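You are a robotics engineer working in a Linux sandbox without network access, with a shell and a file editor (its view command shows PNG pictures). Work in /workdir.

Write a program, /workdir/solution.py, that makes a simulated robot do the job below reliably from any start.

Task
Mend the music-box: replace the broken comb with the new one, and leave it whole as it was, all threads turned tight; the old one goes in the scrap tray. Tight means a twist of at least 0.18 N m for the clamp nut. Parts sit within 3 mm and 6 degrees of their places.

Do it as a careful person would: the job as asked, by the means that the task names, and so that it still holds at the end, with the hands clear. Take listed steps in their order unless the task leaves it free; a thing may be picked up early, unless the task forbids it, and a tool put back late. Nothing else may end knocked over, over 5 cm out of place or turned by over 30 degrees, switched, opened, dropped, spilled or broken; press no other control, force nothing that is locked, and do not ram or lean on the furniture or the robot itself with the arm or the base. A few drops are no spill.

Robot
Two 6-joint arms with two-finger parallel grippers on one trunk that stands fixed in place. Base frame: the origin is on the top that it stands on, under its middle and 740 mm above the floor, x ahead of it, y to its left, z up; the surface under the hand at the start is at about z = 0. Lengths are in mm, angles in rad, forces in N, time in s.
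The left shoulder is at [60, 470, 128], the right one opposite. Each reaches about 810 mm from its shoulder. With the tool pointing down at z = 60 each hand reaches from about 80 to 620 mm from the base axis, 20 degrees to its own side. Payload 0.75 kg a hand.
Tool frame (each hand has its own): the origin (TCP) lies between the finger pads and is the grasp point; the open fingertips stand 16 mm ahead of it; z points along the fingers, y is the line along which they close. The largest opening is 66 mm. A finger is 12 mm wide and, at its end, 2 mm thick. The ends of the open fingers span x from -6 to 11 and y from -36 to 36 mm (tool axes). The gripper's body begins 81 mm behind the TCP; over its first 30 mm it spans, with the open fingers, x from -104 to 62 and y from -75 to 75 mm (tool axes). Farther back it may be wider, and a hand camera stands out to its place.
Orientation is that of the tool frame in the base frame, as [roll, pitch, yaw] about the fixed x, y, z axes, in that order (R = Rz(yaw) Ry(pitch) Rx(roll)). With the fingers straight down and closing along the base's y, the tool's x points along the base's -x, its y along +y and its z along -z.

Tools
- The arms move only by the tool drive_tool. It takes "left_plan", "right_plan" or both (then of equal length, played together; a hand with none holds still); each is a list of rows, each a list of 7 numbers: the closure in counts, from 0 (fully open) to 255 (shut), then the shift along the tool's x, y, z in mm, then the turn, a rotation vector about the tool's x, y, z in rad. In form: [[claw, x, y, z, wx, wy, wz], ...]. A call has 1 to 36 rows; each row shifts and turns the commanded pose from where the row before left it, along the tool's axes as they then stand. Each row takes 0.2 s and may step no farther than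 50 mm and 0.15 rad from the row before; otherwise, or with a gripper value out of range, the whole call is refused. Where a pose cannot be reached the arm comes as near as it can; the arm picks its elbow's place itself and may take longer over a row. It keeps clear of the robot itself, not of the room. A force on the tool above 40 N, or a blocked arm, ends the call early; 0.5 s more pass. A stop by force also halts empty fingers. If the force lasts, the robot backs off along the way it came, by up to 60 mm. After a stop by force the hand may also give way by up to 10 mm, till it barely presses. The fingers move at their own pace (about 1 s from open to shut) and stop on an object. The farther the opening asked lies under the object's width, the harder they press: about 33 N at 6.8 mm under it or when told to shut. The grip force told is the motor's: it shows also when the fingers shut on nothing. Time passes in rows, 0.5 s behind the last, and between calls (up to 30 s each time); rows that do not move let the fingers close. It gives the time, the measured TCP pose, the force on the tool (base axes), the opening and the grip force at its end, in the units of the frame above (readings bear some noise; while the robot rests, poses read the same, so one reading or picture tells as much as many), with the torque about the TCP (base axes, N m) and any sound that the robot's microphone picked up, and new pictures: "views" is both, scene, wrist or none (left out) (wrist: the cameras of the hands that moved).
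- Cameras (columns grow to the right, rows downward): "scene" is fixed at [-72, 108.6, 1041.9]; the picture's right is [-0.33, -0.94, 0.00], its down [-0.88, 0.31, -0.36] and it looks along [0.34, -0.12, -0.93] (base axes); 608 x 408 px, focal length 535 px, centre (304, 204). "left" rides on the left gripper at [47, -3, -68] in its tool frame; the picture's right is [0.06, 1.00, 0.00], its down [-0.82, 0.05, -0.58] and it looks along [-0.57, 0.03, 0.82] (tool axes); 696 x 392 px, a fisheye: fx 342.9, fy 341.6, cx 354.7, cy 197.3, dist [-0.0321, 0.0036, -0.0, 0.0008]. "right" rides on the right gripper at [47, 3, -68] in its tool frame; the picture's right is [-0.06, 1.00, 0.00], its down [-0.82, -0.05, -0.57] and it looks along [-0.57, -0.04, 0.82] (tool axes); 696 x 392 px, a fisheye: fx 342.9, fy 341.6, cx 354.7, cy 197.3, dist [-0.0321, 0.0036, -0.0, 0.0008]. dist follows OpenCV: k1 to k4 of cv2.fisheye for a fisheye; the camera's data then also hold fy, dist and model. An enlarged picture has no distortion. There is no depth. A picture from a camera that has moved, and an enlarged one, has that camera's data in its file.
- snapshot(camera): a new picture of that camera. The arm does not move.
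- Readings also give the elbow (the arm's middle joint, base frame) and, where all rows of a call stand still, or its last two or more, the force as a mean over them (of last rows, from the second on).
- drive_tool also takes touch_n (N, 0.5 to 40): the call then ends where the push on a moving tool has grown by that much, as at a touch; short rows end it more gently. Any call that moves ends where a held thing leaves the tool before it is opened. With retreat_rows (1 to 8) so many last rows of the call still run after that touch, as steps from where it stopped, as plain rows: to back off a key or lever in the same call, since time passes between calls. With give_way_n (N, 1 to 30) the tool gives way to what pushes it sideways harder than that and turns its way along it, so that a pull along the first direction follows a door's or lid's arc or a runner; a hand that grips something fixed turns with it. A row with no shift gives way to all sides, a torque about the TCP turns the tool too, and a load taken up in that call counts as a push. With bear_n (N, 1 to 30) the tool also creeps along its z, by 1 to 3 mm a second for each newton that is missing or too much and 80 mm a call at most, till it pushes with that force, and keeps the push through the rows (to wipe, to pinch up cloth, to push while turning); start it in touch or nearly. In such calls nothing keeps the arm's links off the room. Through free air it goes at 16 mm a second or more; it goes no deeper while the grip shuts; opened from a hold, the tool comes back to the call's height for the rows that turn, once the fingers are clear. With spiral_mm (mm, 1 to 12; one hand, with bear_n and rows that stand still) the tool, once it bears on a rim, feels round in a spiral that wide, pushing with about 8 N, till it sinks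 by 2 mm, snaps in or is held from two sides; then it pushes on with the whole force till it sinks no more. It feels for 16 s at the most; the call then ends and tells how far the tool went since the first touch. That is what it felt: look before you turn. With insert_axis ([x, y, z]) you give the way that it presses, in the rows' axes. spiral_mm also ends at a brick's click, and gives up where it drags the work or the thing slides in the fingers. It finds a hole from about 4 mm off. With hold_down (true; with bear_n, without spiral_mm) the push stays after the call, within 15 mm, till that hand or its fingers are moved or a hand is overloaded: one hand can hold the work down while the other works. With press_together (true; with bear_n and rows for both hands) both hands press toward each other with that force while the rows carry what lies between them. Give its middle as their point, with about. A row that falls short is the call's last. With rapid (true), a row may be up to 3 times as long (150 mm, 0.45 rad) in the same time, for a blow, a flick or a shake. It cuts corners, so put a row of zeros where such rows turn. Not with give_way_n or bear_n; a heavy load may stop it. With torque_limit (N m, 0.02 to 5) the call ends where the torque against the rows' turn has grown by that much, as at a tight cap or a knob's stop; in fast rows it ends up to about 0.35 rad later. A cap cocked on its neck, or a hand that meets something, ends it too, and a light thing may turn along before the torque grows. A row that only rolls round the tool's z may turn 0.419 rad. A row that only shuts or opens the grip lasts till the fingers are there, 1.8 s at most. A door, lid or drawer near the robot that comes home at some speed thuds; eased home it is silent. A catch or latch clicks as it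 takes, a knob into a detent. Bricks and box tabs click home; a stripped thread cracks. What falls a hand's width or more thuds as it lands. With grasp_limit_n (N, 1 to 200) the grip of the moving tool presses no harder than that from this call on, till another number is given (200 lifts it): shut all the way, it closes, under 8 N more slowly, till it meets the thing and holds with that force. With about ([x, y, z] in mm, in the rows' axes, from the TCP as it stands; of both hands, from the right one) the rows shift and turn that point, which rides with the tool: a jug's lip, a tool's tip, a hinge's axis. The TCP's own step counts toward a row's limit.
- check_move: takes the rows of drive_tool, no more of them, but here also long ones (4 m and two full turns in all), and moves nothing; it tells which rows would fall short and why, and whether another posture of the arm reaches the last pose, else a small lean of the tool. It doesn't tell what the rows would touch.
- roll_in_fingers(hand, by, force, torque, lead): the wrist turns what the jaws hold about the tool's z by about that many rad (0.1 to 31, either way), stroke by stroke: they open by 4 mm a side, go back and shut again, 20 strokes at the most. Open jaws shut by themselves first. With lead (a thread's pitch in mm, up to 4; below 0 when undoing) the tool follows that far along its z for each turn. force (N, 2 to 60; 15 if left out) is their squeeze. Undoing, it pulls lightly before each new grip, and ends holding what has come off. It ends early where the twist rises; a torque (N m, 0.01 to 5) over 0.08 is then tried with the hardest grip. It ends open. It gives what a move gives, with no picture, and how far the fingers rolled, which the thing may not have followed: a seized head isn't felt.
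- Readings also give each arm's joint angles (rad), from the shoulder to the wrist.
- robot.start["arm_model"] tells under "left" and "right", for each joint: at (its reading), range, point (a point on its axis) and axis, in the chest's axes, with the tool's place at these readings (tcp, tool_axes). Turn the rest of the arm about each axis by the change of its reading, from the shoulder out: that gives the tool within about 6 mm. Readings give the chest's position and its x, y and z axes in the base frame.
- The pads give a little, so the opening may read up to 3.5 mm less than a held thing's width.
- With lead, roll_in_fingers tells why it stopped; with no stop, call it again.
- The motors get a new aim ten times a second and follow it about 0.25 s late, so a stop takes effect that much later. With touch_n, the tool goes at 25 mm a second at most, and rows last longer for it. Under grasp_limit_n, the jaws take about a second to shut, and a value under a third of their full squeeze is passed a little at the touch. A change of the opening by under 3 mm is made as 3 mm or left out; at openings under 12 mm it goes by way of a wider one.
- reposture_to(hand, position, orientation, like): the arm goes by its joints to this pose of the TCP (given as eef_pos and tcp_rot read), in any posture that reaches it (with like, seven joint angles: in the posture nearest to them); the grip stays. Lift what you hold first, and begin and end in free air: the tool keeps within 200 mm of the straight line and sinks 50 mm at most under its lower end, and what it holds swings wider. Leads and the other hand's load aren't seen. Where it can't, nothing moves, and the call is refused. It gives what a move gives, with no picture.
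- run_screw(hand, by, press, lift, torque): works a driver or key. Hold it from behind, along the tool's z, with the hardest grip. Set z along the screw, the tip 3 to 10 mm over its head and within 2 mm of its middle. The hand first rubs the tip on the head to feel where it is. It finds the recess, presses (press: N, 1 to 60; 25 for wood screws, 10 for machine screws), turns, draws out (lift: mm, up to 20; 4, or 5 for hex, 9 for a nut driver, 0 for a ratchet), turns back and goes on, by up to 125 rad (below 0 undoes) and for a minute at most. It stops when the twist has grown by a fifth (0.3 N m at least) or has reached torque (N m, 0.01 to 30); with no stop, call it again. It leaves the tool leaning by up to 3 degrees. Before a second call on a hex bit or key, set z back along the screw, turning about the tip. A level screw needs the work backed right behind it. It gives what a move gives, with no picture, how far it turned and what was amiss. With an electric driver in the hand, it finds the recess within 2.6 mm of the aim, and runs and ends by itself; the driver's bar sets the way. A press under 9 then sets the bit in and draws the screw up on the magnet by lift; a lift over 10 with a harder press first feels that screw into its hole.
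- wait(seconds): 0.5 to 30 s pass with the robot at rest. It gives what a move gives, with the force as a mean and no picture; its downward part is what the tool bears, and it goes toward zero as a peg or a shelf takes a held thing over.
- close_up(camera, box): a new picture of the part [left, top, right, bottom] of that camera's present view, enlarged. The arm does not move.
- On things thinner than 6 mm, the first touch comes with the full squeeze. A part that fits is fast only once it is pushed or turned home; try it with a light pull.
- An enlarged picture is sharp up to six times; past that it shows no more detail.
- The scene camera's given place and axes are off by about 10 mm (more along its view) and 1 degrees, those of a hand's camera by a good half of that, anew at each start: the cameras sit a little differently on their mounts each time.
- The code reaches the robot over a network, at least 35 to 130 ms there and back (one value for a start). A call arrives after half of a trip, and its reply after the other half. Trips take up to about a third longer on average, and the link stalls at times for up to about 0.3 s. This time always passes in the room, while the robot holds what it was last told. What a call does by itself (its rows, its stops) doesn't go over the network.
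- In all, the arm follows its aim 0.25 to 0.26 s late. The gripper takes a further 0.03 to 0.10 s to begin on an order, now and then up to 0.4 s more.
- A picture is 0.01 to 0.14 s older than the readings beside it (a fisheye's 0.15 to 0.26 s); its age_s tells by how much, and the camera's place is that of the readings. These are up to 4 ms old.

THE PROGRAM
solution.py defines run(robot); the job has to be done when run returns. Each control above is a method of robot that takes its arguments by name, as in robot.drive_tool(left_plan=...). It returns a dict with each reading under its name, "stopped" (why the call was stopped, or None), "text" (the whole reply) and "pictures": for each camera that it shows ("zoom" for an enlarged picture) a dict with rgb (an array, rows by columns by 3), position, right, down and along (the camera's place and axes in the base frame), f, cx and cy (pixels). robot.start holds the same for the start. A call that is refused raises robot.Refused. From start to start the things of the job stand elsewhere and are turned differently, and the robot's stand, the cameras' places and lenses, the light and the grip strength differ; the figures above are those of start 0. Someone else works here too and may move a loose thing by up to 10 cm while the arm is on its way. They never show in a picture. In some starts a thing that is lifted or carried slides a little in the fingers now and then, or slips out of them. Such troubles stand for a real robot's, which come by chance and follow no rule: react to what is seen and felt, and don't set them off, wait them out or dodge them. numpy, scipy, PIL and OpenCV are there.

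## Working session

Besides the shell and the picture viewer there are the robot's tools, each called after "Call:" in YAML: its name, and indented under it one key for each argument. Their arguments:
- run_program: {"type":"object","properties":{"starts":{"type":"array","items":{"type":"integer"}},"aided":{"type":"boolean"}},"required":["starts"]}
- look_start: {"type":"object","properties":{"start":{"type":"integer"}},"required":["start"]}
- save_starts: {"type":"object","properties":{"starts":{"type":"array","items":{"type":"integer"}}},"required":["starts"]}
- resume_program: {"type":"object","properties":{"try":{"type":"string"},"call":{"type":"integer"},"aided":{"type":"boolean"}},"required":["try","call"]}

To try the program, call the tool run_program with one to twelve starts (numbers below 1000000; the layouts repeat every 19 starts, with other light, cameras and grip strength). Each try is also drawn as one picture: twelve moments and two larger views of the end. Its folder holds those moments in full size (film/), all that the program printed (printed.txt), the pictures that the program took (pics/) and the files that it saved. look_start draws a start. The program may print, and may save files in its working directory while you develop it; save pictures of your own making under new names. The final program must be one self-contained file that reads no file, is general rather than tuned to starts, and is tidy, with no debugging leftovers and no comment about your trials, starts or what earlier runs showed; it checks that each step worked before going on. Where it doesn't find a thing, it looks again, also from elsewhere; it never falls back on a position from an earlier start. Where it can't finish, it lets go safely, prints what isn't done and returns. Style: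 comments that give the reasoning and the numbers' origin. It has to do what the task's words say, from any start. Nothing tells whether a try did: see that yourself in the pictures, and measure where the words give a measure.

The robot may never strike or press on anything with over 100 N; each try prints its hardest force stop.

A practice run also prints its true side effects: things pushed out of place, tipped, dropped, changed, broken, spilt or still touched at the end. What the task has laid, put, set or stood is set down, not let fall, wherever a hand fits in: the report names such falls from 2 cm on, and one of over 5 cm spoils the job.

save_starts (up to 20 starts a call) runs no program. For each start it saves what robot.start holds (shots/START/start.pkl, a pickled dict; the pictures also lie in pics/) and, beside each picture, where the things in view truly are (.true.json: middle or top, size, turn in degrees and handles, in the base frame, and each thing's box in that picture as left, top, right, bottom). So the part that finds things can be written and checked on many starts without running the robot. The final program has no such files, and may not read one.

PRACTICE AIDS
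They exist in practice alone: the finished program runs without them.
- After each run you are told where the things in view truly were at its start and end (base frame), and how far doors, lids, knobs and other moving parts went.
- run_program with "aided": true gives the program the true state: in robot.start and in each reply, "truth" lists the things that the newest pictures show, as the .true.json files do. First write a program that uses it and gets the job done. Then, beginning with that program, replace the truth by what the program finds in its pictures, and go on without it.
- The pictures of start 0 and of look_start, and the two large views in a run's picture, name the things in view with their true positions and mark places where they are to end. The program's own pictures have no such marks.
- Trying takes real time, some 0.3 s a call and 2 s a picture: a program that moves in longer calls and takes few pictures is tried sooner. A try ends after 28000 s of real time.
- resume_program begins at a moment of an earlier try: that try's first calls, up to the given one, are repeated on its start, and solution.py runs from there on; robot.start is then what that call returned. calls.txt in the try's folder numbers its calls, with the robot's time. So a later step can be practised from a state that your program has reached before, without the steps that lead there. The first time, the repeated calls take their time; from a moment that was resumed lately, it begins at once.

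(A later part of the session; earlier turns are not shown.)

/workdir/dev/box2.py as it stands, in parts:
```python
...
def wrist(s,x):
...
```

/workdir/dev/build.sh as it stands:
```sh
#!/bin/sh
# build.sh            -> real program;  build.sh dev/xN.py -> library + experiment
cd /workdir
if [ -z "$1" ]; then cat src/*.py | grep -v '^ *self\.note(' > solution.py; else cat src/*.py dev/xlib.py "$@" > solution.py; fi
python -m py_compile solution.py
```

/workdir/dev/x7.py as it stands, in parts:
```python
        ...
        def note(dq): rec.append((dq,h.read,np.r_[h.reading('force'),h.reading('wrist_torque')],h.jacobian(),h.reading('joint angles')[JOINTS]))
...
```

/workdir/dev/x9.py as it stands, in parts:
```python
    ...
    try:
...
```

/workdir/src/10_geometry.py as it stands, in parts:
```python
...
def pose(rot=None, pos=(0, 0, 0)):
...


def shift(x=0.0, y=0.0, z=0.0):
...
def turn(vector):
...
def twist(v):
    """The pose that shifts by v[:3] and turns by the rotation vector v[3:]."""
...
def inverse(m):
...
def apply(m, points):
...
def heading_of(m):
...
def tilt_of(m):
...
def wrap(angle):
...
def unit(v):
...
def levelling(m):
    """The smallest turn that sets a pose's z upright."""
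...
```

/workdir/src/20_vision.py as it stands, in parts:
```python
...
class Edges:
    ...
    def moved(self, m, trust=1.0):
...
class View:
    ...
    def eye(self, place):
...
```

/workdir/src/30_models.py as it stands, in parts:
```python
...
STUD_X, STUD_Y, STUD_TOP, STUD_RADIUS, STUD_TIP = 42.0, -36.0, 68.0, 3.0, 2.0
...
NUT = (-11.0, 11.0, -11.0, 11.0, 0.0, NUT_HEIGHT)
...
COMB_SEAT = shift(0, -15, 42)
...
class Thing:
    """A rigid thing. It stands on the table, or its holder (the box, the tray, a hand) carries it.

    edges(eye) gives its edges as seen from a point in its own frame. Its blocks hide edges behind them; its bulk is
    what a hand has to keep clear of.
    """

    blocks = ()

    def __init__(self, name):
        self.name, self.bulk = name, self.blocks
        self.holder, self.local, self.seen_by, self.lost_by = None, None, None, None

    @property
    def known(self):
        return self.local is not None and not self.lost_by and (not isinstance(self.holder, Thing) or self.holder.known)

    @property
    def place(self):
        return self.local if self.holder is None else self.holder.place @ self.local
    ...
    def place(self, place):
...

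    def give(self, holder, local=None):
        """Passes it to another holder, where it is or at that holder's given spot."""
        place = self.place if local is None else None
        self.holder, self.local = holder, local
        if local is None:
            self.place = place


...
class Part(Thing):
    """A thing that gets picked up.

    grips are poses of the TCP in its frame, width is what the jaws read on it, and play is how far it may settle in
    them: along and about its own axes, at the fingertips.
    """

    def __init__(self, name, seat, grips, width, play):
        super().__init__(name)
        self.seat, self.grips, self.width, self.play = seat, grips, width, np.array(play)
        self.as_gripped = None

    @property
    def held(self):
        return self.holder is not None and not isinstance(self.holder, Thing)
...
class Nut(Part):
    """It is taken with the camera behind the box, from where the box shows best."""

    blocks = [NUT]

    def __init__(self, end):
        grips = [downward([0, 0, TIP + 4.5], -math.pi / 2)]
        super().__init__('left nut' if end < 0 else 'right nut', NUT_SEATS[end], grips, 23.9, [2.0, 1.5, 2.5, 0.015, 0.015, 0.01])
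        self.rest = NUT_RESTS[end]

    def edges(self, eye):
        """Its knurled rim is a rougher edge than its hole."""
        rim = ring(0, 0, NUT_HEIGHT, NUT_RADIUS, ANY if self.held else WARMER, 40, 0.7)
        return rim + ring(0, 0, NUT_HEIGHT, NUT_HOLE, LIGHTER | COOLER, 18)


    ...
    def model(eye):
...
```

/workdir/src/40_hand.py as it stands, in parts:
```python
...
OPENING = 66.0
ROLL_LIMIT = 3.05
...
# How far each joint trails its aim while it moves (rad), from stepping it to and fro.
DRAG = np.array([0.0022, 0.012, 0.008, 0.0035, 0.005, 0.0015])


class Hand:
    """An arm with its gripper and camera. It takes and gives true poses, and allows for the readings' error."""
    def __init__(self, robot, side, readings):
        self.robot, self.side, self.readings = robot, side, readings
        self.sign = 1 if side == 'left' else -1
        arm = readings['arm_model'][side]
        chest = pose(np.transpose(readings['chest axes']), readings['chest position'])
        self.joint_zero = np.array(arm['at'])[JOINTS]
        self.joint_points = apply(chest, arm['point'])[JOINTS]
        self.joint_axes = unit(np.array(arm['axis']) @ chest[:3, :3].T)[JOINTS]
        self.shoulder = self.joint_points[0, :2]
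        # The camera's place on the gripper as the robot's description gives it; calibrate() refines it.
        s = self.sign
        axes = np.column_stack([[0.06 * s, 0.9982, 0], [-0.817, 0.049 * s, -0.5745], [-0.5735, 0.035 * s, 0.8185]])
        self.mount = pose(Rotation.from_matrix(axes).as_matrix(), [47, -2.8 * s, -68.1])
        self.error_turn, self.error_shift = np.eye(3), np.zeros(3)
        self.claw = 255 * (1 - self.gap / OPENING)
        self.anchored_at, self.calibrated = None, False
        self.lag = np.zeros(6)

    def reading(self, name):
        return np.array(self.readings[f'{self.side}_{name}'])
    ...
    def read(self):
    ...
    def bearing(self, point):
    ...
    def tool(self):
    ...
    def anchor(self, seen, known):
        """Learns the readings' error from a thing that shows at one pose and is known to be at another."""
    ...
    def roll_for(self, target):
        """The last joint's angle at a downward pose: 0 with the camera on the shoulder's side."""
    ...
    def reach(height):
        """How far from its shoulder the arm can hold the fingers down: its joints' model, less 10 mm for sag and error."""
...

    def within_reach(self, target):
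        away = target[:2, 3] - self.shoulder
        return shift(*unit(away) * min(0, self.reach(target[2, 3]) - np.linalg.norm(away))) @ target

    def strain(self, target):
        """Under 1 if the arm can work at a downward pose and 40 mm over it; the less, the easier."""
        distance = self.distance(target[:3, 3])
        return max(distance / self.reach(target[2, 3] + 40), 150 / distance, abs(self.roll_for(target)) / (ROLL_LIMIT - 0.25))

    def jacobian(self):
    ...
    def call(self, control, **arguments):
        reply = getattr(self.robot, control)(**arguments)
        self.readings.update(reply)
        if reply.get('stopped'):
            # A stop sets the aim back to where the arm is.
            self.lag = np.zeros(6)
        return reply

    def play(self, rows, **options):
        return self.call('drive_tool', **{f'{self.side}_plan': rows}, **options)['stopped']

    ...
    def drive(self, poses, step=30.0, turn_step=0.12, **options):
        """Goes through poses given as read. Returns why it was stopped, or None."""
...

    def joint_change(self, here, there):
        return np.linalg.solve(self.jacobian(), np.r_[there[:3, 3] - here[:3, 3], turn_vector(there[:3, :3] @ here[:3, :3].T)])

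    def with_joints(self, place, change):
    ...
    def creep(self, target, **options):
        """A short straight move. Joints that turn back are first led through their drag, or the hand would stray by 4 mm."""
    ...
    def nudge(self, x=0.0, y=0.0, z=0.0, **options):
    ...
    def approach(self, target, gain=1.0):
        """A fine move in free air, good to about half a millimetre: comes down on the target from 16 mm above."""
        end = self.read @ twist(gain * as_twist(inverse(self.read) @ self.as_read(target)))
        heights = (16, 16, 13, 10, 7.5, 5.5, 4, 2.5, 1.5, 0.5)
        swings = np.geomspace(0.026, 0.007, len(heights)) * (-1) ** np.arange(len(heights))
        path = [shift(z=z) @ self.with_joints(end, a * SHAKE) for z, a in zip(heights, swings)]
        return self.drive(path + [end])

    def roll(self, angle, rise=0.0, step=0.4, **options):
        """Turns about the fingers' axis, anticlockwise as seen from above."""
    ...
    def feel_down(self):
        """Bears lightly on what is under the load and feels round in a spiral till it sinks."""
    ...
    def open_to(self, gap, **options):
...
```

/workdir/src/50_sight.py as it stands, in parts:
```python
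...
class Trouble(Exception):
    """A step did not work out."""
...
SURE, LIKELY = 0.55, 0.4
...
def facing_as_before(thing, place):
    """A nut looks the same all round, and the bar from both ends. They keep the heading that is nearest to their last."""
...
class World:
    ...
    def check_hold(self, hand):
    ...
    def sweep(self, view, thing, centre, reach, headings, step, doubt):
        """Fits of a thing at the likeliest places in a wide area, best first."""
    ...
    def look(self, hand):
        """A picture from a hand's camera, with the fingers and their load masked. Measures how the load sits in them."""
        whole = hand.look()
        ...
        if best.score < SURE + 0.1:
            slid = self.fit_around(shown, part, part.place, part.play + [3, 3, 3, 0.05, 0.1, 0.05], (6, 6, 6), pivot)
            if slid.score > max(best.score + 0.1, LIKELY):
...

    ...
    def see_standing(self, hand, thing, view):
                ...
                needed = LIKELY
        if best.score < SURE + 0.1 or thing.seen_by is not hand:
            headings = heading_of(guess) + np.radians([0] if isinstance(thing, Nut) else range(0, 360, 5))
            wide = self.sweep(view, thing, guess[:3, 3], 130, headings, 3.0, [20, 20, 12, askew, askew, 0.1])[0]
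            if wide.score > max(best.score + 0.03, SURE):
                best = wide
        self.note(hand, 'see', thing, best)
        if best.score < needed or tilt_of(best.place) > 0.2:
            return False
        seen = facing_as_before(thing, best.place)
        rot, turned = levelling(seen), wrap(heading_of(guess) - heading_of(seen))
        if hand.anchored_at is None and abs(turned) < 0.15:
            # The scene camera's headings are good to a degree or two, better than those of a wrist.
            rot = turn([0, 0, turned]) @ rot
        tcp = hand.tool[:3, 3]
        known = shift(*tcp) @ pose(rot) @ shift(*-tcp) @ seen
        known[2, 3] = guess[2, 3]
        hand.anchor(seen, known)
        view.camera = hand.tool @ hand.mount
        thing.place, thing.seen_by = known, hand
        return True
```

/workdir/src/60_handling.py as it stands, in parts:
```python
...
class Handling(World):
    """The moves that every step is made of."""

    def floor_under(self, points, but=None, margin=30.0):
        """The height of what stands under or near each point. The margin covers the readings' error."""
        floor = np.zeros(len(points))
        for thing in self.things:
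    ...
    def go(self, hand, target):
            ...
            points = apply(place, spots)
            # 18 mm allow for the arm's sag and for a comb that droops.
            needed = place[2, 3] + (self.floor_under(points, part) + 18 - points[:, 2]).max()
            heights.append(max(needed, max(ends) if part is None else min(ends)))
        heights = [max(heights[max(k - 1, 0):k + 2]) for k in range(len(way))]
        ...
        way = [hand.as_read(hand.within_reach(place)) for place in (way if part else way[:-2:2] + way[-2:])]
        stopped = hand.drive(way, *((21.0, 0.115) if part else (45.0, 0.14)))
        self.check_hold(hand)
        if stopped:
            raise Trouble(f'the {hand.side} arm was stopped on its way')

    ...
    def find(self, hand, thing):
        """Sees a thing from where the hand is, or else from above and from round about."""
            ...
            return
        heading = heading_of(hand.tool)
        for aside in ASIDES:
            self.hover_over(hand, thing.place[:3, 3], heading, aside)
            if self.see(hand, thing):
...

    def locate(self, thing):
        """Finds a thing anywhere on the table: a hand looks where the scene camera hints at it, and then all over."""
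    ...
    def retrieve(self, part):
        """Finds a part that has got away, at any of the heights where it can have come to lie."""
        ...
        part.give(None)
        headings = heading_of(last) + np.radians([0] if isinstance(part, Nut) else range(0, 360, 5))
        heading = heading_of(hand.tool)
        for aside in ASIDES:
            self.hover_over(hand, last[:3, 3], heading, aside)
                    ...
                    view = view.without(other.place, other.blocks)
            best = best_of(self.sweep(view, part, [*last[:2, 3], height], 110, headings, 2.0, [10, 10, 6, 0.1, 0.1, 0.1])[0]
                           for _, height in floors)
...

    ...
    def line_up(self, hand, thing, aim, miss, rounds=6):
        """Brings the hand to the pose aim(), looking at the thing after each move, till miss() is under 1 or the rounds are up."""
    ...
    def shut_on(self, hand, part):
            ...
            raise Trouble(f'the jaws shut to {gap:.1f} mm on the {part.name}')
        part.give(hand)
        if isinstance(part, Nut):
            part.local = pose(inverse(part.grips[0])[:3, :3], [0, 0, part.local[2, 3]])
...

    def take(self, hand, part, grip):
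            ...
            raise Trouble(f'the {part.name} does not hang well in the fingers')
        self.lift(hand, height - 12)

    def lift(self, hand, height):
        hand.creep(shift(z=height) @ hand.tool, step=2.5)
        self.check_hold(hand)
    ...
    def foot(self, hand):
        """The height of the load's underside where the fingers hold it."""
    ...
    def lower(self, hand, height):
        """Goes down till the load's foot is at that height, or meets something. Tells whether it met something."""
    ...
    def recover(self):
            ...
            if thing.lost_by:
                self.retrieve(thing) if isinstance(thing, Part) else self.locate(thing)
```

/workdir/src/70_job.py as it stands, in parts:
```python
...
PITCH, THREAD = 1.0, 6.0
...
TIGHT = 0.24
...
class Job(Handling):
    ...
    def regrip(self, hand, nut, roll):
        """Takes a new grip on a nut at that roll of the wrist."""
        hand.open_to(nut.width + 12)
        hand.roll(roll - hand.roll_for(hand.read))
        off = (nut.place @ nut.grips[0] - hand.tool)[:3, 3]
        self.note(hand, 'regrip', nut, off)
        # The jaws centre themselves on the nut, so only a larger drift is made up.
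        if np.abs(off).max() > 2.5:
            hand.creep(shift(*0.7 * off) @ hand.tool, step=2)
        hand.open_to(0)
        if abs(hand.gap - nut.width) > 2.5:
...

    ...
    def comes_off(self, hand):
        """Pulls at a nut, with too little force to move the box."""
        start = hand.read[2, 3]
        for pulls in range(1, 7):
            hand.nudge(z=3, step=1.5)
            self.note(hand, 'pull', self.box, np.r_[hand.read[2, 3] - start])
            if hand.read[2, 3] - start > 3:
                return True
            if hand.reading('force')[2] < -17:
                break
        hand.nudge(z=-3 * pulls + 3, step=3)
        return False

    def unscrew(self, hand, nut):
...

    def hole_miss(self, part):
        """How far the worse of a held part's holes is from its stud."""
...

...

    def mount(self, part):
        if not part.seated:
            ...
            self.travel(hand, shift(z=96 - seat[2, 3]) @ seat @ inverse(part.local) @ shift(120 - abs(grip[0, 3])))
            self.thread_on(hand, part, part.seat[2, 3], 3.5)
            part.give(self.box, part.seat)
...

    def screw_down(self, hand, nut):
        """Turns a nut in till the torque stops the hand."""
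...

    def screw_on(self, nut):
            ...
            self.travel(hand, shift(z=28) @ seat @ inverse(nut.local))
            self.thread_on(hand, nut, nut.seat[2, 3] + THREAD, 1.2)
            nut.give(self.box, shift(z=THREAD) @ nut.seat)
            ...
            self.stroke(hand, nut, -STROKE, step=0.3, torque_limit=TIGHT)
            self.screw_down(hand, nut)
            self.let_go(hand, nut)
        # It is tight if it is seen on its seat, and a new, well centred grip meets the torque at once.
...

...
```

```bash
cd /workdir && cp -r src dev/src_v1 && python - <<'E'
import re
def sub(f,a,b,n=1):
    s=open(f).read();assert s.count(a)>=1,(f,a);assert n!=1 or s.count(a)==1,(f,a,s.count(a));open(f,'w').write(s.replace(a,b))
H='src/40_hand.py'
sub(H,"""DRAG = np.array([0.0022, 0.012, 0.008, 0.0035, 0.005, 0.0015])
""","""DRAG = np.array([0.0022, 0.012, 0.008, 0.0035, 0.005, 0.0015])
# A wall may stand this close beside a shoulder.
ELBOW_ROOM = 105.0
""")
sub(H,"""        self.lag = np.zeros(6)

    def reading""","""        # Where the arm has been told to be, and how far each joint trails that.
        self.aim, self.lag = self.read, np.zeros(6)

    def reading""")
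sub(H,"""    def within_reach(self, target):
        away = target[:2, 3] - self.shoulder
        return shift(*unit(away) * min(0, self.reach(target[2, 3]) - np.linalg.norm(away))) @ target
""","""    def overhang(self, point):
        \"\"\"How far the elbow stands out beside the shoulder. It is 85 mm thick, and both links are 303 mm long.\"\"\"
        distance, height = self.distance(point), point[2] + 72
        rise = math.atan2(height, distance) + math.acos(min(math.hypot(distance, height) / 606, 1))
        return (85 - 303 * math.cos(rise)) * abs(math.sin(self.bearing(point)))

    def within_reach(self, target):
        away = target[:2, 3] - self.shoulder
        while self.overhang(target[:3, 3]) > ELBOW_ROOM:
            target = shift(*5 * unit(away)) @ target
        return shift(*unit(away) * min(0, self.reach(target[2, 3]) - np.linalg.norm(away))) @ target
""")
sub(H,"""        distance = self.distance(target[:3, 3])
        return max(distance / self.reach(target[2, 3] + 40), 150 / distance, abs(self.roll_for(target)) / (ROLL_LIMIT - 0.25))
""","""        over = target[:3, 3] + [0, 0, 40]
        return max(self.distance(over) / self.reach(over[2]), 150 / self.distance(over), self.overhang(over) / ELBOW_ROOM,
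                   abs(self.roll_for(target)) / (ROLL_LIMIT - 0.25))
""")
sub(H,"""        if reply.get('stopped'):
            # A stop sets the aim back to where the arm is.
            self.lag = np.zeros(6)
        return reply

    def play(self, rows, **options):
""","""        if reply.get('stopped') or 'bear_n' in arguments:
            # These set the aim back to where the arm is.
            self.aim, self.lag = self.read, np.zeros(6)
        return reply

    def play(self, rows, **options):
        for row in rows:
            self.aim = self.aim @ twist(row[1:])
""")
sub(H,"""    def joint_change(self""","""    def glide(self, poses, *steps):
        \"\"\"A move through free air. Where it ends, the joints trail their aim by their drag alone.\"\"\"
        stopped = self.drive(poses, *steps)
        self.aim = self.with_joints(self.read, self.lag)
        return stopped

    def relax(self):
        \"\"\"Takes back what the arm was told and could not do, but for its height. It then no longer pushes sideways.\"\"\"
        self.drive([self.read @ inverse(self.aim) @ shift(z=(self.aim - self.read)[2, 3]) @ self.read])
        self.lag = np.clip(self.joint_change(self.read, self.aim), -DRAG, DRAG)

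    def joint_change(self""")
sub(H,"return self.drive(path + [end])","return self.glide(path + [end])")

S='src/50_sight.py'
sub(S,"part.play + [3, 3, 3, 0.05, 0.1, 0.05], (6, 6, 6)","part.play + part.slide, (6, 6, 6)")
a=open(S).read();i=a.index("        if best.score < SURE + 0.1 or thing.seen_by is not hand:");j=a.index("        hand.anchor(seen, known)")
a=a[:i]+'''        if best.score < SURE + 0.1 or thing.seen_by is not hand:
            wide = self.sweep(view, thing, guess[:3, 3], 130, thing.headings(), 3.0, [20, 20, 12, askew, askew, 0.1])[0]
            # A corner or two can be fitted in many ways, so it takes a third of a thing to show that it has moved.
            if wide.score > max(best.score + 0.03, SURE) and wide.count > len(self.model(thing)(view.eye(wide.place))) / 3:
                best = wide
        self.note(hand, 'see', thing, best)
        if best.score < needed or tilt_of(best.place) > 0.2:
            return False
        seen = facing_as_before(thing, best.place)
        rot, turned = levelling(seen), wrap(heading_of(guess) - heading_of(seen))
        if hand.anchored_at is None and abs(turned) < 0.15:
            # The scene camera's headings are good to a degree or two, better than those of a wrist.
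            rot = turn([0, 0, turned]) @ rot
        tcp = hand.tool[:3, 3]
        known = shift(*tcp) @ pose(rot) @ shift(*-tcp) @ seen
        if abs(known[2, 3] - guess[2, 3]) > 2 * far + 6:
            return False
        known[2, 3] = guess[2, 3]
'''+a[j:]
open(S,'w').write(a)

M='src/30_models.py'
sub(M,"""    blocks = ()

""","""    blocks = ()
    # How far it may have been turned (degrees) since a hand last saw it.
    swing = 40

""")
sub(M,"""    def give(self, holder, local=None):""","""    def headings(self):
        \"\"\"The headings at which it has to be looked for.\"\"\"
        swing = self.swing if self.seen_by or not self.swing else 180
        return heading_of(self.place) + np.radians(range(-swing, swing + 1, 5))

    def give(self, holder, local=None):""")
sub(M,"""    them: along and about its own axes, at the fingertips.
    \"\"\"
""","""    them: along and about its own axes, at the fingertips. slide is how much farther it may go if it slips.
    \"\"\"

    swing = 180
    slide = (3, 3, 3, 0.05, 0.1, 0.05)
""")
sub(M,"""    blocks = [NUT]
""","""    blocks = [NUT]
    swing = 0
    # Its tilt cannot be told from its rim.
    slide = (3, 3, 3, 0, 0, 0)
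""")

G='src/60_handling.py'
sub(G,"""        stopped = hand.drive(way, *((21.0, 0.115) if part else (45.0, 0.14)))
        self.check_hold(hand)
        if stopped:
""","""        stopped = hand.glide(way, *((21.0, 0.115) if part else (45.0, 0.14)))
        self.check_hold(hand)
        if stopped:
            # Whatever it met, it gets off it upward and keeps higher from now on.
            self.clearance += 10
            hand.nudge(z=40, step=8)
""")
sub(G,"""            # 18 mm allow for the arm's sag and for a comb that droops.
            needed = place[2, 3] + (self.floor_under(points, part) + 18 - points[:, 2]).max()
""","""            needed = place[2, 3] + (self.floor_under(points, part) + self.clearance - points[:, 2]).max()
""")
sub(G,"""    \"\"\"The moves that every step is made of.\"\"\"
""","""    \"\"\"The moves that every step is made of.\"\"\"

    # Room under a hand on its way: this allows for the arm's sag and for a comb that droops.
    clearance = 18.0
""")
sub(G,"""        part.give(hand)
        if isinstance(part, Nut):""","""        # A part that is pushed against the studs would jam on them.
        hand.relax()
        part.give(hand)
        if isinstance(part, Nut):""")
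sub(G,"""        self.lift(hand, height - 12)
""","""        self.lift(hand, height - 12)
        if height > 16:
            self.look(hand)
""")
sub(G,"""        headings = heading_of(last) + np.radians([0] if isinstance(part, Nut) else range(0, 360, 5))
        heading = heading_of(hand.tool)
""","""        heading = heading_of(hand.tool)
        hand.open_to(OPENING)
""")
sub(G,"110, headings, 2.0","110, part.headings(), 2.0")
sub(G,"""                self.retrieve(thing) if isinstance(thing, Part) else self.locate(thing)""","""                (self.retrieve if isinstance(thing, Part) else self.locate)(thing)""")

J='src/70_job.py'
sub(J,"""        hand.open_to(nut.width + 12)
        hand.roll(roll - hand.roll_for(hand.read))
        off = (nut.place @ nut.grips[0] - hand.tool)[:3, 3]
        self.note(hand, 'regrip', nut, off)
        # The jaws centre themselves on the nut, so only a larger drift is made up.
        if np.abs(off).max() > 2.5:
            hand.creep(shift(*0.7 * off) @ hand.tool, step=2)
""","""        # Each stroke centres the hand on the nut, so only a drift in height has to be made up.
        hand.relax()
        hand.open_to(nut.width + 12)
        hand.roll(roll - hand.roll_for(hand.read))
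        off = (nut.place @ nut.grips[0] - hand.tool)[:3, 3]
        self.note(hand, 'regrip', nut, off)
        if abs(off[2]) > 1.5:
            hand.nudge(z=0.5 * off[2])
""")
sub(J,"""        \"\"\"Pulls at a nut, with too little force to move the box.\"\"\"
        start = hand.read[2, 3]
        for pulls in range(1, 7):
            hand.nudge(z=3, step=1.5)
            self.note(hand, 'pull', self.box, np.r_[hand.read[2, 3] - start])
            if hand.read[2, 3] - start > 3:
                return True
            if hand.reading('force')[2] < -17:
                break
        hand.nudge(z=-3 * pulls + 3, step=3)
        return False
""","""        \"\"\"Pulls at a nut, with too little force to move the box. Friction alone reads as up to 9 N while the arm rises.\"\"\"
        start, told = hand.read[2, 3], hand.aim[2, 3]
        while hand.reading('force')[2] > -13 and hand.aim[2, 3] - told < 22:
            hand.nudge(z=2.5, step=1.25)
            self.note(hand, 'pull', self.box, np.r_[hand.read[2, 3] - start])
            if hand.read[2, 3] - start > 3.5:
                return True
        hand.nudge(z=hand.read[2, 3] - hand.aim[2, 3], step=3)
        return False
""")
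a=open(J).read();i=a.index("    def hole_miss");j=a.index("    def mount")
a=a[:i]+'''    def hole_miss(self, part, seat):
        """How far the worse of a held part's holes is from where it would be on that seat."""
        holes = apply(inverse(part.seat), [[end * STUD_X, STUD_Y, part.seat[2, 3]] for end in (-1, 1)])
        if isinstance(part, Nut):
            holes = np.zeros((1, 3))
        miss = apply(inverse(self.box.place) @ part.place, holes) - apply(seat, holes)
        self.note(part.holder, 'holes', part, miss.ravel())
        return np.linalg.norm(miss[:, :2], axis=1).max()

    def hold_over_studs(self, hand, part, seat):
        def hover():
            return self.box.place @ shift(z=STUD_TOP + 4 - seat[2, 3]) @ seat @ inverse(part.local)
        self.line_up(hand, self.box, hover, lambda off: max(self.hole_miss(part, seat) / 0.7, abs(off[2]) / 2.5))

    def thread_on(self, hand, part):
        """Lowers the held comb or bar over the studs onto its seat.

        The holes leave half a millimetre, and the pictures can be off by one more. What sight leaves over is found by feel.
        """
        height = part.seat[2, 3]

        def is_down():
            self.find(hand, self.box)
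            return self.hole_miss(part, part.seat) < 2.5 and part.place[2, 3] < height + 3.5

        for _ in range(3):
            self.hold_over_studs(hand, part, part.seat)
            for _ in range(2):
                self.lower(hand, height - 4)
                if not height + 3.5 < self.foot(hand) < STUD_TOP - 4:
                    break
            if is_down():
                return
            hand.feel_down()
            if is_down():
                return
            self.lift(hand, STUD_TOP + 8 - self.foot(hand))
        raise Trouble(f'the {part.name} does not go onto the studs')

'''+a[j:]
a=a.replace("self.thread_on(hand, part, part.seat[2, 3], 3.5)","self.thread_on(hand, part)")
a=a.replace('''    def screw_down(self''','''    def start_thread(self, hand, nut):
        """Sets the held nut on its stud and gives it a first turn. The jaws stay shut till a pull shows that it has caught.

        The stud's tip finds the hole from about 1.5 mm off. A miss is most likely along the camera's view, the box's y.
        """
        for aside in ((0, 0), (0, 1.2), (0, -1.2), (0, 0), (1.2, 0), (-1.2, 0)):
            self.hold_over_studs(hand, nut, shift(*aside) @ nut.seat)
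            self.lower(hand, nut.seat[2, 3] + THREAD - 4)
            hand.nudge(z=-3)
            angle = max(-1.5, 0.1 - ROLL_LIMIT - hand.roll_for(hand.read))
            hand.roll(angle, step=0.2, torque_limit=TIGHT)
            self.check_hold(hand)
            if not self.comes_off(hand):
                nut.give(self.box, shift(z=THREAD + PITCH * angle / math.tau) @ nut.seat)
                return
            hand.nudge(z=6)
            hand.roll(-angle)
        raise Trouble(f'the {nut.name} does not catch on its thread')

    def screw_down(self''')
i=a.index("            self.thread_on(hand, nut,");j=a.index("            self.screw_down(hand, nut)\n            self.let_go")
a=a[:i]+"            self.start_thread(hand, nut)\n"+a[j:]
open(J,'w').write(a)
E
sed -i 's/for h,v in zip(w.hands,d\[.hands.\]):vars(h).update(v)/for h,v in zip(w.hands,d["hands"]):vars(h).update(v)/' dev/xlib.py; cat dev/plan.py; python dev/plan.py
```

```text
exec(open('dev/dv.py').read())
import time
Job.note=lambda *a:None
class R:
    def __init__(s,k): s.start=pickle.load(open(f'/workdir/shots/{k}/start.pkl','rb'))
for k in range(19):
    r=R(k);w=Job(r);T={}
    for f in glob.glob(f'shots/{k}/pics/*.true.json'):
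        d=json.load(open(f));d=d if isinstance(d,list) else d.get('things',d)
        for t in d: T.setdefault(t['name'],[t])
    if not all(n in T for n in('musical box','scrap tray','new comb')): print(k,'missing',list(T));continue
    w.box.place=true_place(T,'musical box');w.tray.place=true_place(T,'scrap tray');w.new.place=true_place(T,'new comb')
    o=[];t0=time.time()
    def S(h,g,*P): return f"{h.side[0]}{max(h.strain(p@g) for p in P):.2f}"
    try:
        for n in w.nuts: h,g=w.way_to_nut(n);o.append(S(h,g,n.place,w.box.place@n.rest));n.local=n.rest
        spot,h,g=w.free_spot(w.bar,w.ways(w.bar,[w.bar.place]),[w.box.place@BAR_SEAT]);o.append(f"bar {S(h,g,w.bar.place,spot)} d{np.linalg.norm((spot-w.bar.place)[:2,3]):.0f}");w.bar.give(None,spot)
        for part,places in((w.old,[w.tray.place@flat(0,0,t,4) for t in(0,math.pi)]),(w.new,[w.box.place@COMB_SEAT])):
            op=lambda:[(*way,p) for p in places for way in w.ways(part,[part.place,p])]
            if not op():
                spot,h,g=w.free_spot(part,w.ways(part,[part.place]),places);o.append(f"RELAY {S(h,g,part.place,spot)} {spot[:2,3]} {wrap(heading_of(spot)-heading_of(part.place))*57:.0f}");part.give(None,spot)
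            h,g,p=min(op(),key=lambda o:max(o[0].strain(o[2]@o[1]),o[0].strain(part.place@o[1])));o.append(part.name[:3]+' '+S(h,g,part.place,p));part.give(None,p)
    except Trouble as e: o.append(str(e))
    print(k,' | '.join(o),f'{time.time()-t0:.1f}s')
0 l0.85 | r0.74 | bar r0.76 d157 | bro l0.80 | new r0.71 0.2s
1 l0.71 | l0.83 | bar l0.72 d111 | bro l0.70 | there is no room to put the new comb down 0.5s
2 l0.62 | l0.85 | bar r0.97 d258 | bro l0.70 | new r0.90 0.5s
3 r0.71 | r0.67 | bar r0.77 d93 | RELAY r0.92 [130.  80.] -159 | bro l0.77 | new r0.74 1.8s
4 r0.90 | r0.68 | bar r0.71 d134 | bro l0.95 | new r0.77 0.2s
5 l0.87 | r0.78 | bar r0.80 d137 | bro l0.94 | new r0.74 0.2s
6 r0.84 | r0.69 | bar r0.70 d112 | bro l0.96 | new r0.85 0.2s
7 l0.77 | r0.85 | bar l0.79 d141 | bro l0.74 | new r0.81 0.2s
8 l0.83 | r0.81 | bar l0.85 d190 | bro l0.78 | new r0.78 0.3s
9 r0.85 | r0.75 | bar r0.76 d121 | bro l0.95 | new r0.97 0.2s
10 l0.86 | r0.81 | bar l0.88 d137 | bro l0.83 | new r0.92 0.2s
11 l0.86 | r0.87 | bar r0.87 d118 | bro l0.82 | new r0.85 0.2s
12 l0.87 | r0.74 | bar l0.88 d173 | bro l0.84 | new r0.75 0.3s
13 l0.85 | r0.79 | bar l0.86 d157 | bro l0.82 | new r0.75 0.2s
14 r0.77 | r0.60 | bar r0.75 d106 | bro l0.95 | new r0.89 0.8s
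15 r0.91 | r0.74 | bar l0.94 d159 | bro l0.90 | new r1.00 0.3s
16 l0.82 | r0.78 | bar r0.79 d149 | bro l0.78 | new r0.90 0.2s
17 l0.82 | r0.79 | bar r0.81 d197 | bro l0.78 | RELAY r0.90 [ 250. -280.] -60 | new r0.75 0.5s
18 l0.96 | r0.82 | bar r0.83 d113 | bro l0.92 | new r0.78 0.2s
```

```bash
cd /workdir && cat > /tmp/p2.py <<'E'
src=open('dev/plan.py').read().split("    o=[];t0")[0]
exec(src+'''
    out=[]
    for g in w.new.grips:
        h=w.right;s=[]
        for p in (w.new.place,w.box.place@COMB_SEAT):
            t=p@g;o=t[:3,3]+[0,0,40];s.append(f"d{h.distance(o):.0f} ov{h.overhang(o):.0f} r{h.roll_for(t):.1f}")
        out.append(' > '.join(s))
    print(k,w.new.place[:2,3].round(),' | '.join(out))
''')
E
python /tmp/p2.py
```

```text
0 [ 418. -257.] d423 ov-42 r-2.1 > d499 ov-114 r-2.5 | d379 ov-12 r1.4 > d402 ov-32 r0.8
1 [ 210. -271.] d300 ov32 r-2.8 > d673 ov-195 r3.0 | d184 ov119 r0.5 > d550 ov-153 r-0.2
2 [ 278. -145.] d360 ov-14 r-1.5 > d637 ov-205 r-2.9 | d391 ov-30 r2.0 > d515 ov-127 r0.3
3 [ 270. -414.] d276 ov8 r2.4 > d379 ov-13 r-2.6 | d204 ov71 r-1.2 > d282 ov63 r0.8
4 [ 295. -357.] d314 ov13 r-2.9 > d486 ov-95 r-2.9 | d195 ov59 r0.4 > d366 ov-2 r0.3
5 [ 413. -294.] d441 ov-44 r-2.7 > d523 ov-131 r-2.6 | d330 ov4 r0.6 > d423 ov-46 r0.7
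6 [ 386. -351.] d281 ov18 r-0.2 > d457 ov-74 r-2.4 | d404 ov-13 r3.0 > d377 ov-10 r1.0
7 [ 289. -271.] d350 ov-6 r-2.8 > d585 ov-196 r3.0 | d239 ov58 r0.6 > d461 ov-81 r-0.2
8 [ 190. -283.] d228 ov100 r-2.0 > d556 ov-160 r-2.9 | d205 ov82 r1.7 > d435 ov-57 r0.3
9 [ 224. -317.] d268 ov54 r-2.7 > d469 ov-86 r-2.1 | d162 ov107 r0.7 > d418 ov-40 r1.3
10 [ 212. -338.] d219 ov98 r-2.3 > d563 ov-162 r-3.1 | d163 ov73 r1.4 > d437 ov-59 r0.1
11 [ 232. -317.] d257 ov35 r1.8 > d530 ov-136 r-2.1 | d260 ov60 r-1.8 > d484 ov-88 r1.3
12 [ 338. -339.] d273 ov36 r-1.5 > d514 ov-123 r2.9 | d313 ov5 r2.1 > d395 ov-27 r-0.4
13 [ 440. -271.] d495 ov-55 r2.8 > d542 ov-145 r2.8 | d381 ov-18 r-0.5 > d426 ov-53 r-0.5
14 [ 298. -423.] d180 ov14 r0.1 > d417 ov-45 r-2.5 | d305 ov4 r-3.1 > d325 ov31 r0.9
15 [ 259. -342.] d171 ov91 r-0.3 > d493 ov-103 r2.8 | d293 ov18 r3.0 > d377 ov-12 r-0.5
16 [ 299. -281.] d239 ov57 r-0.3 > d511 ov-125 r-2.4 | d361 ov-9 r3.0 > d426 ov-51 r0.9
17 [ 246. -274.] d204 ov94 r-0.3 > d543 ov-149 r-2.8 | d327 ov8 r3.0 > d425 ov-50 r0.4
18 [ 365. -396.] d375 ov-9 r-3.1 > d529 ov-128 r-2.4 | d250 ov25 r0.0 > d447 ov-57 r1.0
```

```bash
cd /workdir && python - <<'E'
def sub(f,a,b):
    s=open(f).read();assert s.count(a)==1,(f,a,s.count(a));open(f,'w').write(s.replace(a,b))
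H='src/40_hand.py'
sub(H,"""        away = target[:2, 3] - self.shoulder
        while self.overhang(target[:3, 3]) > ELBOW_ROOM:""","""        \"\"\"The nearest pose that the arm reaches. Above the work it also keeps its elbow in.\"\"\"
        away = target[:2, 3] - self.shoulder
        while target[2, 3] > 110 and self.overhang(target[:3, 3]) > ELBOW_ROOM:""")
sub(H,"""150 / self.distance(over), self.overhang(over) / ELBOW_ROOM,
                   abs(self.roll_for(target)) / (ROLL_LIMIT - 0.25))""","""150 / self.distance(over),
                   min(self.overhang(over) / ELBOW_ROOM, 0.98), abs(self.roll_for(target)) / (ROLL_LIMIT - 0.25))""")
E
python dev/plan.py | sed -n '2,4p;10p;15,16p'; sh dev/build.sh && python - <<'E'
import ast,sys
src=open('/workdir/solution.py').read();print(len(src.splitlines()))
E
pip list 2>/dev/null | grep -i -E "flake|lint|ruff"; sh dev/build.sh dev/x9.py
```

```text
1 l0.71 | l0.83 | bar l0.72 d111 | bro l0.70 | new r0.98 0.2s
2 l0.62 | l0.85 | bar r0.97 d258 | bro l0.70 | new r0.90 0.5s
3 r0.71 | r0.67 | bar r0.77 d93 | RELAY r0.92 [130.  80.] -159 | bro l0.77 | new r0.74 1.8s
9 r0.85 | r0.75 | bar r0.76 d121 | bro l0.95 | new r0.97 0.2s
14 r0.77 | r0.60 | bar r0.75 d106 | bro l0.95 | new r0.89 0.8s
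15 r0.91 | r0.74 | bar l0.94 d159 | bro l0.90 | new r1.00 0.3s
1640
```

Call:
run_program:
  starts: [1,2,5,6,17,7,9,10,11,12]
  aided: true

```text
start 1: the program ran to its end; ended at 954 s after 600 calls; force stops 0; side effects: none; picture: runs/029_start1/film.png
truly, at the start (base frame, mm): musical box middle [298.0, 88.0, 40.0], turned -119.0 degrees; new comb middle [210.0, -271.0, 5.0], turned -101.0 degrees; clamp bar middle [267.0, 105.0, 56.0], turned -119.0 degrees; clamp nut middle [287.0, 142.0, 67.0], turned -119.0 degrees; clamp nut middle [246.0, 69.0, 67.0], turned -119.0 degrees; broken comb middle [285.0, 95.0, 47.0], turned -119.0 degrees; scrap tray inside top [307.0, 392.0, 4.0], turned -76.0 degrees; scrap tray middle [307.0, 392.0, 13.0], turned -76.0 degrees; leaflet middle [583.0, 95.0, 133.0], turned -93.0 degrees
truly, at the end (base frame, mm): musical box middle [293.0, 93.0, 40.0], turned -122.0 degrees; new comb middle [281.0, 100.0, 47.0], turned -123.0 degrees; clamp bar middle [262.0, 111.0, 56.0], turned -121.0 degrees; clamp nut middle [285.0, 147.0, 67.0], turned -58.0 degrees; clamp nut middle [240.0, 76.0, 67.0], turned -45.0 degrees; broken comb middle [320.0, 386.0, 9.0], turned -77.0 degrees; scrap tray inside top [307.0, 392.0, 4.0], turned -76.0 degrees; scrap tray middle [307.0, 392.0, 13.0], turned -76.0 degrees
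[8@597] DONE

start 2: the program ran to its end; ended at 431 s after 308 calls; force stops 0; side effects: none; picture: runs/029_start2/film.png
truly, at the start (base frame, mm): musical box middle [208.0, 96.0, 40.0], turned -88.0 degrees; new comb middle [278.0, -145.0, 5.0], turned -20.0 degrees; clamp bar middle [172.0, 95.0, 56.0], turned -88.0 degrees; clamp nut middle [170.0, 137.0, 67.0], turned -88.0 degrees; clamp nut middle [173.0, 53.0, 67.0], turned -88.0 degrees; broken comb middle [193.0, 96.0, 47.0], turned -88.0 degrees; scrap tray inside top [311.0, 406.0, 4.0], turned -73.0 degrees; leaflet middle [508.0, 12.0, 133.0], turned -92.0 degrees; scrap tray middle [311.0, 406.0, 13.0], turned -73.0 degrees
truly, at the end (base frame, mm): musical box middle [208.0, 96.0, 40.0], turned -88.0 degrees; new comb middle [278.0, -145.0, 5.0], turned -20.0 degrees; clamp bar middle [172.0, 95.0, 56.0], turned -88.0 degrees; clamp nut middle [170.0, 137.0, 67.0], turned -88.0 degrees; clamp nut middle [173.0, 53.0, 67.0], turned -88.0 degrees; broken comb middle [193.0, 96.0, 47.0], turned -88.0 degrees; scrap tray inside top [311.0, 406.0, 4.0], turned -73.0 degrees; scrap tray middle [311.0, 406.0, 13.0], turned -73.0 degrees
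[0@62] Trouble: the music-box is nowhere to be seen.
[0@111] Trouble: the music-box is nowhere to be seen.
[0@160] Trouble: the music-box is nowhere to be seen.
[0@209] Trouble: the music-box is nowhere to be seen.
[0@258] Trouble: the music-box is nowhere to be seen.
[0@307] Trouble: the music-box is nowhere to be seen.
[0@307] GAVE UP

start 5: the program ran to its end; ended at 915 s after 613 calls; force stops 0; side effects: none; picture: runs/029_start5/film.png
truly, at the start (base frame, mm): musical box middle [268.0, -22.0, 40.0], turned -75.0 degrees; new comb middle [413.0, -294.0, 5.0], turned -124.0 degrees; clamp bar middle [234.0, -31.0, 56.0], turned -75.0 degrees; clamp nut middle [223.0, 9.0, 67.0], turned -75.0 degrees; clamp nut middle [245.0, -72.0, 67.0], turned -75.0 degrees; broken comb middle [254.0, -25.0, 47.0], turned -75.0 degrees; scrap tray inside top [208.0, 303.0, 4.0], turned -80.0 degrees; leaflet middle [560.0, 23.0, 133.0], turned -100.0 degrees; scrap tray middle [208.0, 303.0, 13.0], turned -80.0 degrees
truly, at the end (base frame, mm): musical box middle [265.0, -27.0, 40.0], turned -75.0 degrees; new comb middle [251.0, -31.0, 47.0], turned -75.0 degrees; clamp bar middle [230.0, -37.0, 56.0], turned -75.0 degrees; clamp nut middle [220.0, 5.0, 67.0], turned 66.0 degrees; clamp nut middle [241.0, -76.0, 67.0], turned -85.0 degrees; broken comb middle [205.0, 308.0, 9.0], turned 100.0 degrees; scrap tray inside top [208.0, 303.0, 4.0], turned -80.0 degrees; scrap tray middle [208.0, 303.0, 13.0], turned -80.0 degrees
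[8@610] DONE

start 6: the program ran to its end; ended at 1027 s after 656 calls; force stops 0; side effects: none; picture: runs/029_start6/film.png
truly, at the start (base frame, mm): musical box middle [290.0, -92.0, 40.0], turned -68.0 degrees; new comb middle [386.0, -351.0, 5.0], turned 5.0 degrees; clamp bar middle [256.0, -105.0, 56.0], turned -68.0 degrees; clamp nut middle [241.0, -66.0, 67.0], turned -68.0 degrees; clamp nut middle [272.0, -145.0, 67.0], turned -68.0 degrees; broken comb middle [276.0, -98.0, 47.0], turned -68.0 degrees; scrap tray inside top [187.0, 234.0, 4.0], turned -121.0 degrees; leaflet middle [546.0, -46.0, 133.0], turned -90.0 degrees; scrap tray middle [187.0, 234.0, 13.0], turned -121.0 degrees
truly, at the end (base frame, mm): musical box middle [281.0, -101.0, 40.0], turned -67.0 degrees; new comb middle [267.0, -108.0, 47.0], turned -67.0 degrees; clamp bar middle [248.0, -116.0, 56.0], turned -67.0 degrees; clamp nut middle [232.0, -77.0, 67.0], turned -85.0 degrees; clamp nut middle [265.0, -154.0, 67.0], turned -79.0 degrees; broken comb middle [187.0, 224.0, 9.0], turned -119.0 degrees; scrap tray inside top [184.0, 236.0, 4.0], turned -120.0 degrees; scrap tray middle [184.0, 236.0, 13.0], turned -120.0 degrees
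[4@281] Trouble: the broken comb has slipped out of the left hand.
[8@653] DONE

start 17: the program ran to its end; ended at 1220 s after 799 calls; force stops 0; side effects: none; picture: runs/029_start17/film.png
truly, at the start (base frame, mm): musical box middle [247.0, -10.0, 40.0], turned -89.0 degrees; new comb middle [246.0, -274.0, 5.0], turned 30.0 degrees; clamp bar middle [211.0, -10.0, 56.0], turned -89.0 degrees; clamp nut middle [210.0, 32.0, 67.0], turned -89.0 degrees; clamp nut middle [212.0, -52.0, 67.0], turned -89.0 degrees; broken comb middle [232.0, -10.0, 47.0], turned -89.0 degrees; scrap tray inside top [195.0, 287.0, 4.0], turned -118.0 degrees; leaflet middle [481.0, -50.0, 133.0], turned -91.0 degrees; scrap tray middle [195.0, 287.0, 13.0], turned -118.0 degrees
truly, at the end (base frame, mm): musical box middle [247.0, -9.0, 40.0], turned -89.0 degrees; new comb middle [232.0, -10.0, 47.0], turned -89.0 degrees; clamp bar middle [210.0, -11.0, 56.0], turned -89.0 degrees; clamp nut middle [210.0, 32.0, 67.0], turned 32.0 degrees; clamp nut middle [211.0, -52.0, 67.0], turned -118.0 degrees; broken comb middle [194.0, 297.0, 9.0], turned 62.0 degrees; scrap tray inside top [195.0, 287.0, 4.0], turned -118.0 degrees; scrap tray middle [195.0, 287.0, 13.0], turned -118.0 degrees
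[5@319] Trouble: the new comb does not hang well in the fingers.
[5@340] Trouble: the new comb does not show between the fingers.
[8@796] DONE

start 7: the program ran to its end; ended at 1458 s after 1067 calls; force stops 0; side effects: none; picture: runs/029_start7/film.png
truly, at the start (base frame, mm): musical box middle [241.0, 16.0, 40.0], turned -115.0 degrees; new comb middle [289.0, -271.0, 5.0], turned -109.0 degrees; clamp bar middle [208.0, 32.0, 56.0], turned -115.0 degrees; clamp nut middle [226.0, 70.0, 67.0], turned -115.0 degrees; clamp nut middle [191.0, -6.0, 67.0], turned -115.0 degrees; broken comb middle [228.0, 23.0, 47.0], turned -115.0 degrees; scrap tray inside top [280.0, 338.0, 4.0], turned -96.0 degrees; scrap tray middle [280.0, 338.0, 13.0], turned -96.0 degrees; leaflet middle [532.0, 56.0, 133.0], turned -99.0 degrees
truly, at the end (base frame, mm): musical box middle [249.0, -15.0, 40.0], turned -113.0 degrees; new comb middle [235.0, -9.0, 47.0], turned -113.0 degrees; clamp bar middle [215.0, 0.0, 56.0], turned -113.0 degrees; clamp nut middle [248.0, 94.0, 39.0], turned 58.0 degrees; clamp nut middle [199.0, -39.0, 67.0], turned -172.0 degrees; broken comb middle [287.0, 328.0, 9.0], turned -96.0 degrees; scrap tray inside top [280.0, 338.0, 4.0], turned -96.0 degrees; scrap tray middle [280.0, 338.0, 13.0], turned -96.0 degrees
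[5@324] Trouble: the new comb has slipped out of the right hand.
[5@386] Trouble: the new comb has slipped out of the left hand.
[7@649] Trouble: the right nut does not catch on its thread.
[8@806] Trouble: the left nut is not where it was.
[8@858] Trouble: the left nut is nowhere to be seen.
[8@910] Trouble: the left nut is nowhere to be seen.
[8@962] Trouble: the left nut is nowhere to be seen.
[8@1014] Trouble: the left nut is nowhere to be seen.
[8@1066] Trouble: the left nut is nowhere to be seen.
[8@1066] GAVE UP

start 9: the program ran to its end; ended at 1063 s after 869 calls; force stops 0; side effects: none; picture: runs/029_start9/film.png
truly, at the start (base frame, mm): musical box middle [278.0, -50.0, 40.0], turned -50.0 degrees; new comb middle [224.0, -317.0, 5.0], turned -101.0 degrees; clamp bar middle [251.0, -73.0, 56.0], turned -50.0 degrees; clamp nut middle [224.0, -41.0, 67.0], turned -50.0 degrees; clamp nut middle [278.0, -106.0, 67.0], turned -50.0 degrees; broken comb middle [267.0, -60.0, 47.0], turned -50.0 degrees; scrap tray inside top [229.0, 266.0, 4.0], turned -80.0 degrees; leaflet middle [621.0, 65.0, 133.0], turned -89.0 degrees; scrap tray middle [229.0, 266.0, 13.0], turned -80.0 degrees
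truly, at the end (base frame, mm): musical box middle [277.0, -53.0, 40.0], turned -51.0 degrees; new comb middle [266.0, -63.0, 47.0], turned -51.0 degrees; clamp bar middle [249.0, -76.0, 56.0], turned -50.0 degrees; clamp nut middle [188.0, 2.0, 33.0], turned -11.0 degrees; clamp nut middle [306.0, -144.0, 33.0], turned -27.0 degrees; broken comb middle [237.0, 258.0, 9.0], turned -80.0 degrees; scrap tray inside top [229.0, 266.0, 4.0], turned -80.0 degrees; scrap tray middle [229.0, 266.0, 13.0], turned -80.0 degrees
[2@178] Trouble: the right nut has slipped out of the right hand.
[5@308] Trouble: the jaws shut to 0.0 mm on the new comb.
[7@488] Trouble: the right hand does not get to the right nut.
[7@563] Trouble: the right hand does not get to the right nut.
[7@641] Trouble: the right hand does not get to the right nut.
[7@716] Trouble: the right hand does not get to the right nut.
[7@791] Trouble: the right hand does not get to the right nut.
[7@866] Trouble: the right hand does not get to the right nut.
[7@866] GAVE UP

start 10: the program ran to its end; ended at 824 s after 590 calls; force stops 0; side effects: none; picture: runs/029_start10/film.png
truly, at the start (base frame, mm): musical box middle [287.0, -21.0, 40.0], turned -110.0 degrees; new comb middle [212.0, -338.0, 5.0], turned -74.0 degrees; clamp bar middle [253.0, -9.0, 56.0], turned -110.0 degrees; clamp nut middle [267.0, 30.0, 67.0], turned -110.0 degrees; clamp nut middle [239.0, -49.0, 67.0], turned -110.0 degrees; broken comb middle [273.0, -16.0, 47.0], turned -110.0 degrees; scrap tray inside top [318.0, 316.0, 4.0], turned -97.0 degrees; leaflet middle [565.0, 27.0, 133.0], turned -96.0 degrees; scrap tray middle [318.0, 316.0, 13.0], turned -97.0 degrees
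truly, at the end (base frame, mm): musical box middle [287.0, -29.0, 40.0], turned -109.0 degrees; new comb middle [212.0, -338.0, 5.0], turned -74.0 degrees; clamp bar middle [177.0, 100.0, 4.0], turned -107.0 degrees; clamp nut middle [287.0, 73.0, 33.0], turned 122.0 degrees; clamp nut middle [223.0, -108.0, 33.0], turned -135.0 degrees; broken comb middle [313.0, 329.0, 9.0], turned 83.0 degrees; scrap tray inside top [318.0, 316.0, 4.0], turned -97.0 degrees; scrap tray middle [318.0, 316.0, 13.0], turned -97.0 degrees
[1@52] Trouble: the jaws shut to 0.0 mm on the left nut.
[3@249] Trouble: the clamp bar has slipped out of the left hand.
[5@373] Trouble: the jaws shut to 0.0 mm on the new comb.
[5@417] Trouble: the jaws shut to 0.0 mm on the new comb.
[5@458] Trouble: the jaws shut to 0.0 mm on the new comb.
[5@502] Trouble: the jaws shut to 0.0 mm on the new comb.
[5@546] Trouble: the jaws shut to 0.0 mm on the new comb.
[5@587] Trouble: the jaws shut to 0.0 mm on the new comb.
[5@587] GAVE UP

start 11: the program ran to its end; ended at 1086 s after 795 calls; force stops 0; side effects: none; picture: runs/029_start11/film.png
truly, at the start (base frame, mm): musical box middle [293.0, 14.0, 40.0], turned -46.0 degrees; new comb middle [232.0, -317.0, 5.0], turned 130.0 degrees; clamp bar middle [267.0, -11.0, 56.0], turned -46.0 degrees; clamp nut middle [238.0, 19.0, 67.0], turned -46.0 degrees; clamp nut middle [296.0, -42.0, 67.0], turned -46.0 degrees; broken comb middle [283.0, 3.0, 47.0], turned -46.0 degrees; scrap tray inside top [243.0, 359.0, 4.0], turned -117.0 degrees; leaflet middle [573.0, 35.0, 133.0], turned -88.0 degrees; scrap tray middle [243.0, 359.0, 13.0], turned -117.0 degrees
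truly, at the end (base frame, mm): musical box middle [291.0, 10.0, 40.0], turned -48.0 degrees; new comb middle [280.0, 1.0, 47.0], turned -48.0 degrees; clamp bar middle [264.0, -15.0, 56.0], turned -48.0 degrees; clamp nut middle [270.0, 47.0, 59.0], turned 112.0 degrees; clamp nut middle [293.0, -45.0, 67.0], turned -23.0 degrees; broken comb middle [244.0, 369.0, 9.0], turned 62.0 degrees; scrap tray inside top [243.0, 359.0, 4.0], turned -117.0 degrees; scrap tray middle [243.0, 359.0, 13.0], turned -117.0 degrees
[8@532] Trouble: the left nut has slipped out of the left hand.
[8@586] Trouble: the left nut is nowhere to be seen.
[8@638] Trouble: the left nut is nowhere to be seen.
[8@690] Trouble: the left nut is nowhere to be seen.
[8@742] Trouble: the left nut is nowhere to be seen.
[8@794] Trouble: the left nut is nowhere to be seen.
[8@794] GAVE UP

start 12: the program ran to its end; ended at 968 s after 628 calls; force stops 0; side effects: none; picture: runs/029_start12/film.png
truly, at the start (base frame, mm): musical box middle [213.0, -53.0, 40.0], turned -124.0 degrees; new comb middle [338.0, -339.0, 5.0], turned -47.0 degrees; clamp bar middle [183.0, -33.0, 56.0], turned -124.0 degrees; clamp nut middle [206.0, 2.0, 67.0], turned -124.0 degrees; clamp nut middle [159.0, -68.0, 67.0], turned -124.0 degrees; broken comb middle [200.0, -45.0, 47.0], turned -124.0 degrees; scrap tray inside top [354.0, 283.0, 4.0], turned -86.0 degrees; scrap tray middle [354.0, 283.0, 13.0], turned -86.0 degrees; leaflet middle [616.0, 15.0, 133.0], turned -97.0 degrees
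truly, at the end (base frame, mm): musical box middle [209.0, -43.0, 40.0], turned -123.0 degrees; new comb middle [197.0, -34.0, 47.0], turned -123.0 degrees; clamp bar middle [178.0, -23.0, 56.0], turned -122.0 degrees; clamp nut middle [201.0, 12.0, 67.0], turned -119.0 degrees; clamp nut middle [156.0, -59.0, 67.0], turned 163.0 degrees; broken comb middle [364.0, 278.0, 9.0], turned -85.0 degrees; scrap tray inside top [354.0, 283.0, 4.0], turned -86.0 degrees; scrap tray middle [354.0, 283.0, 13.0], turned -86.0 degrees
[8@625] DONE
```

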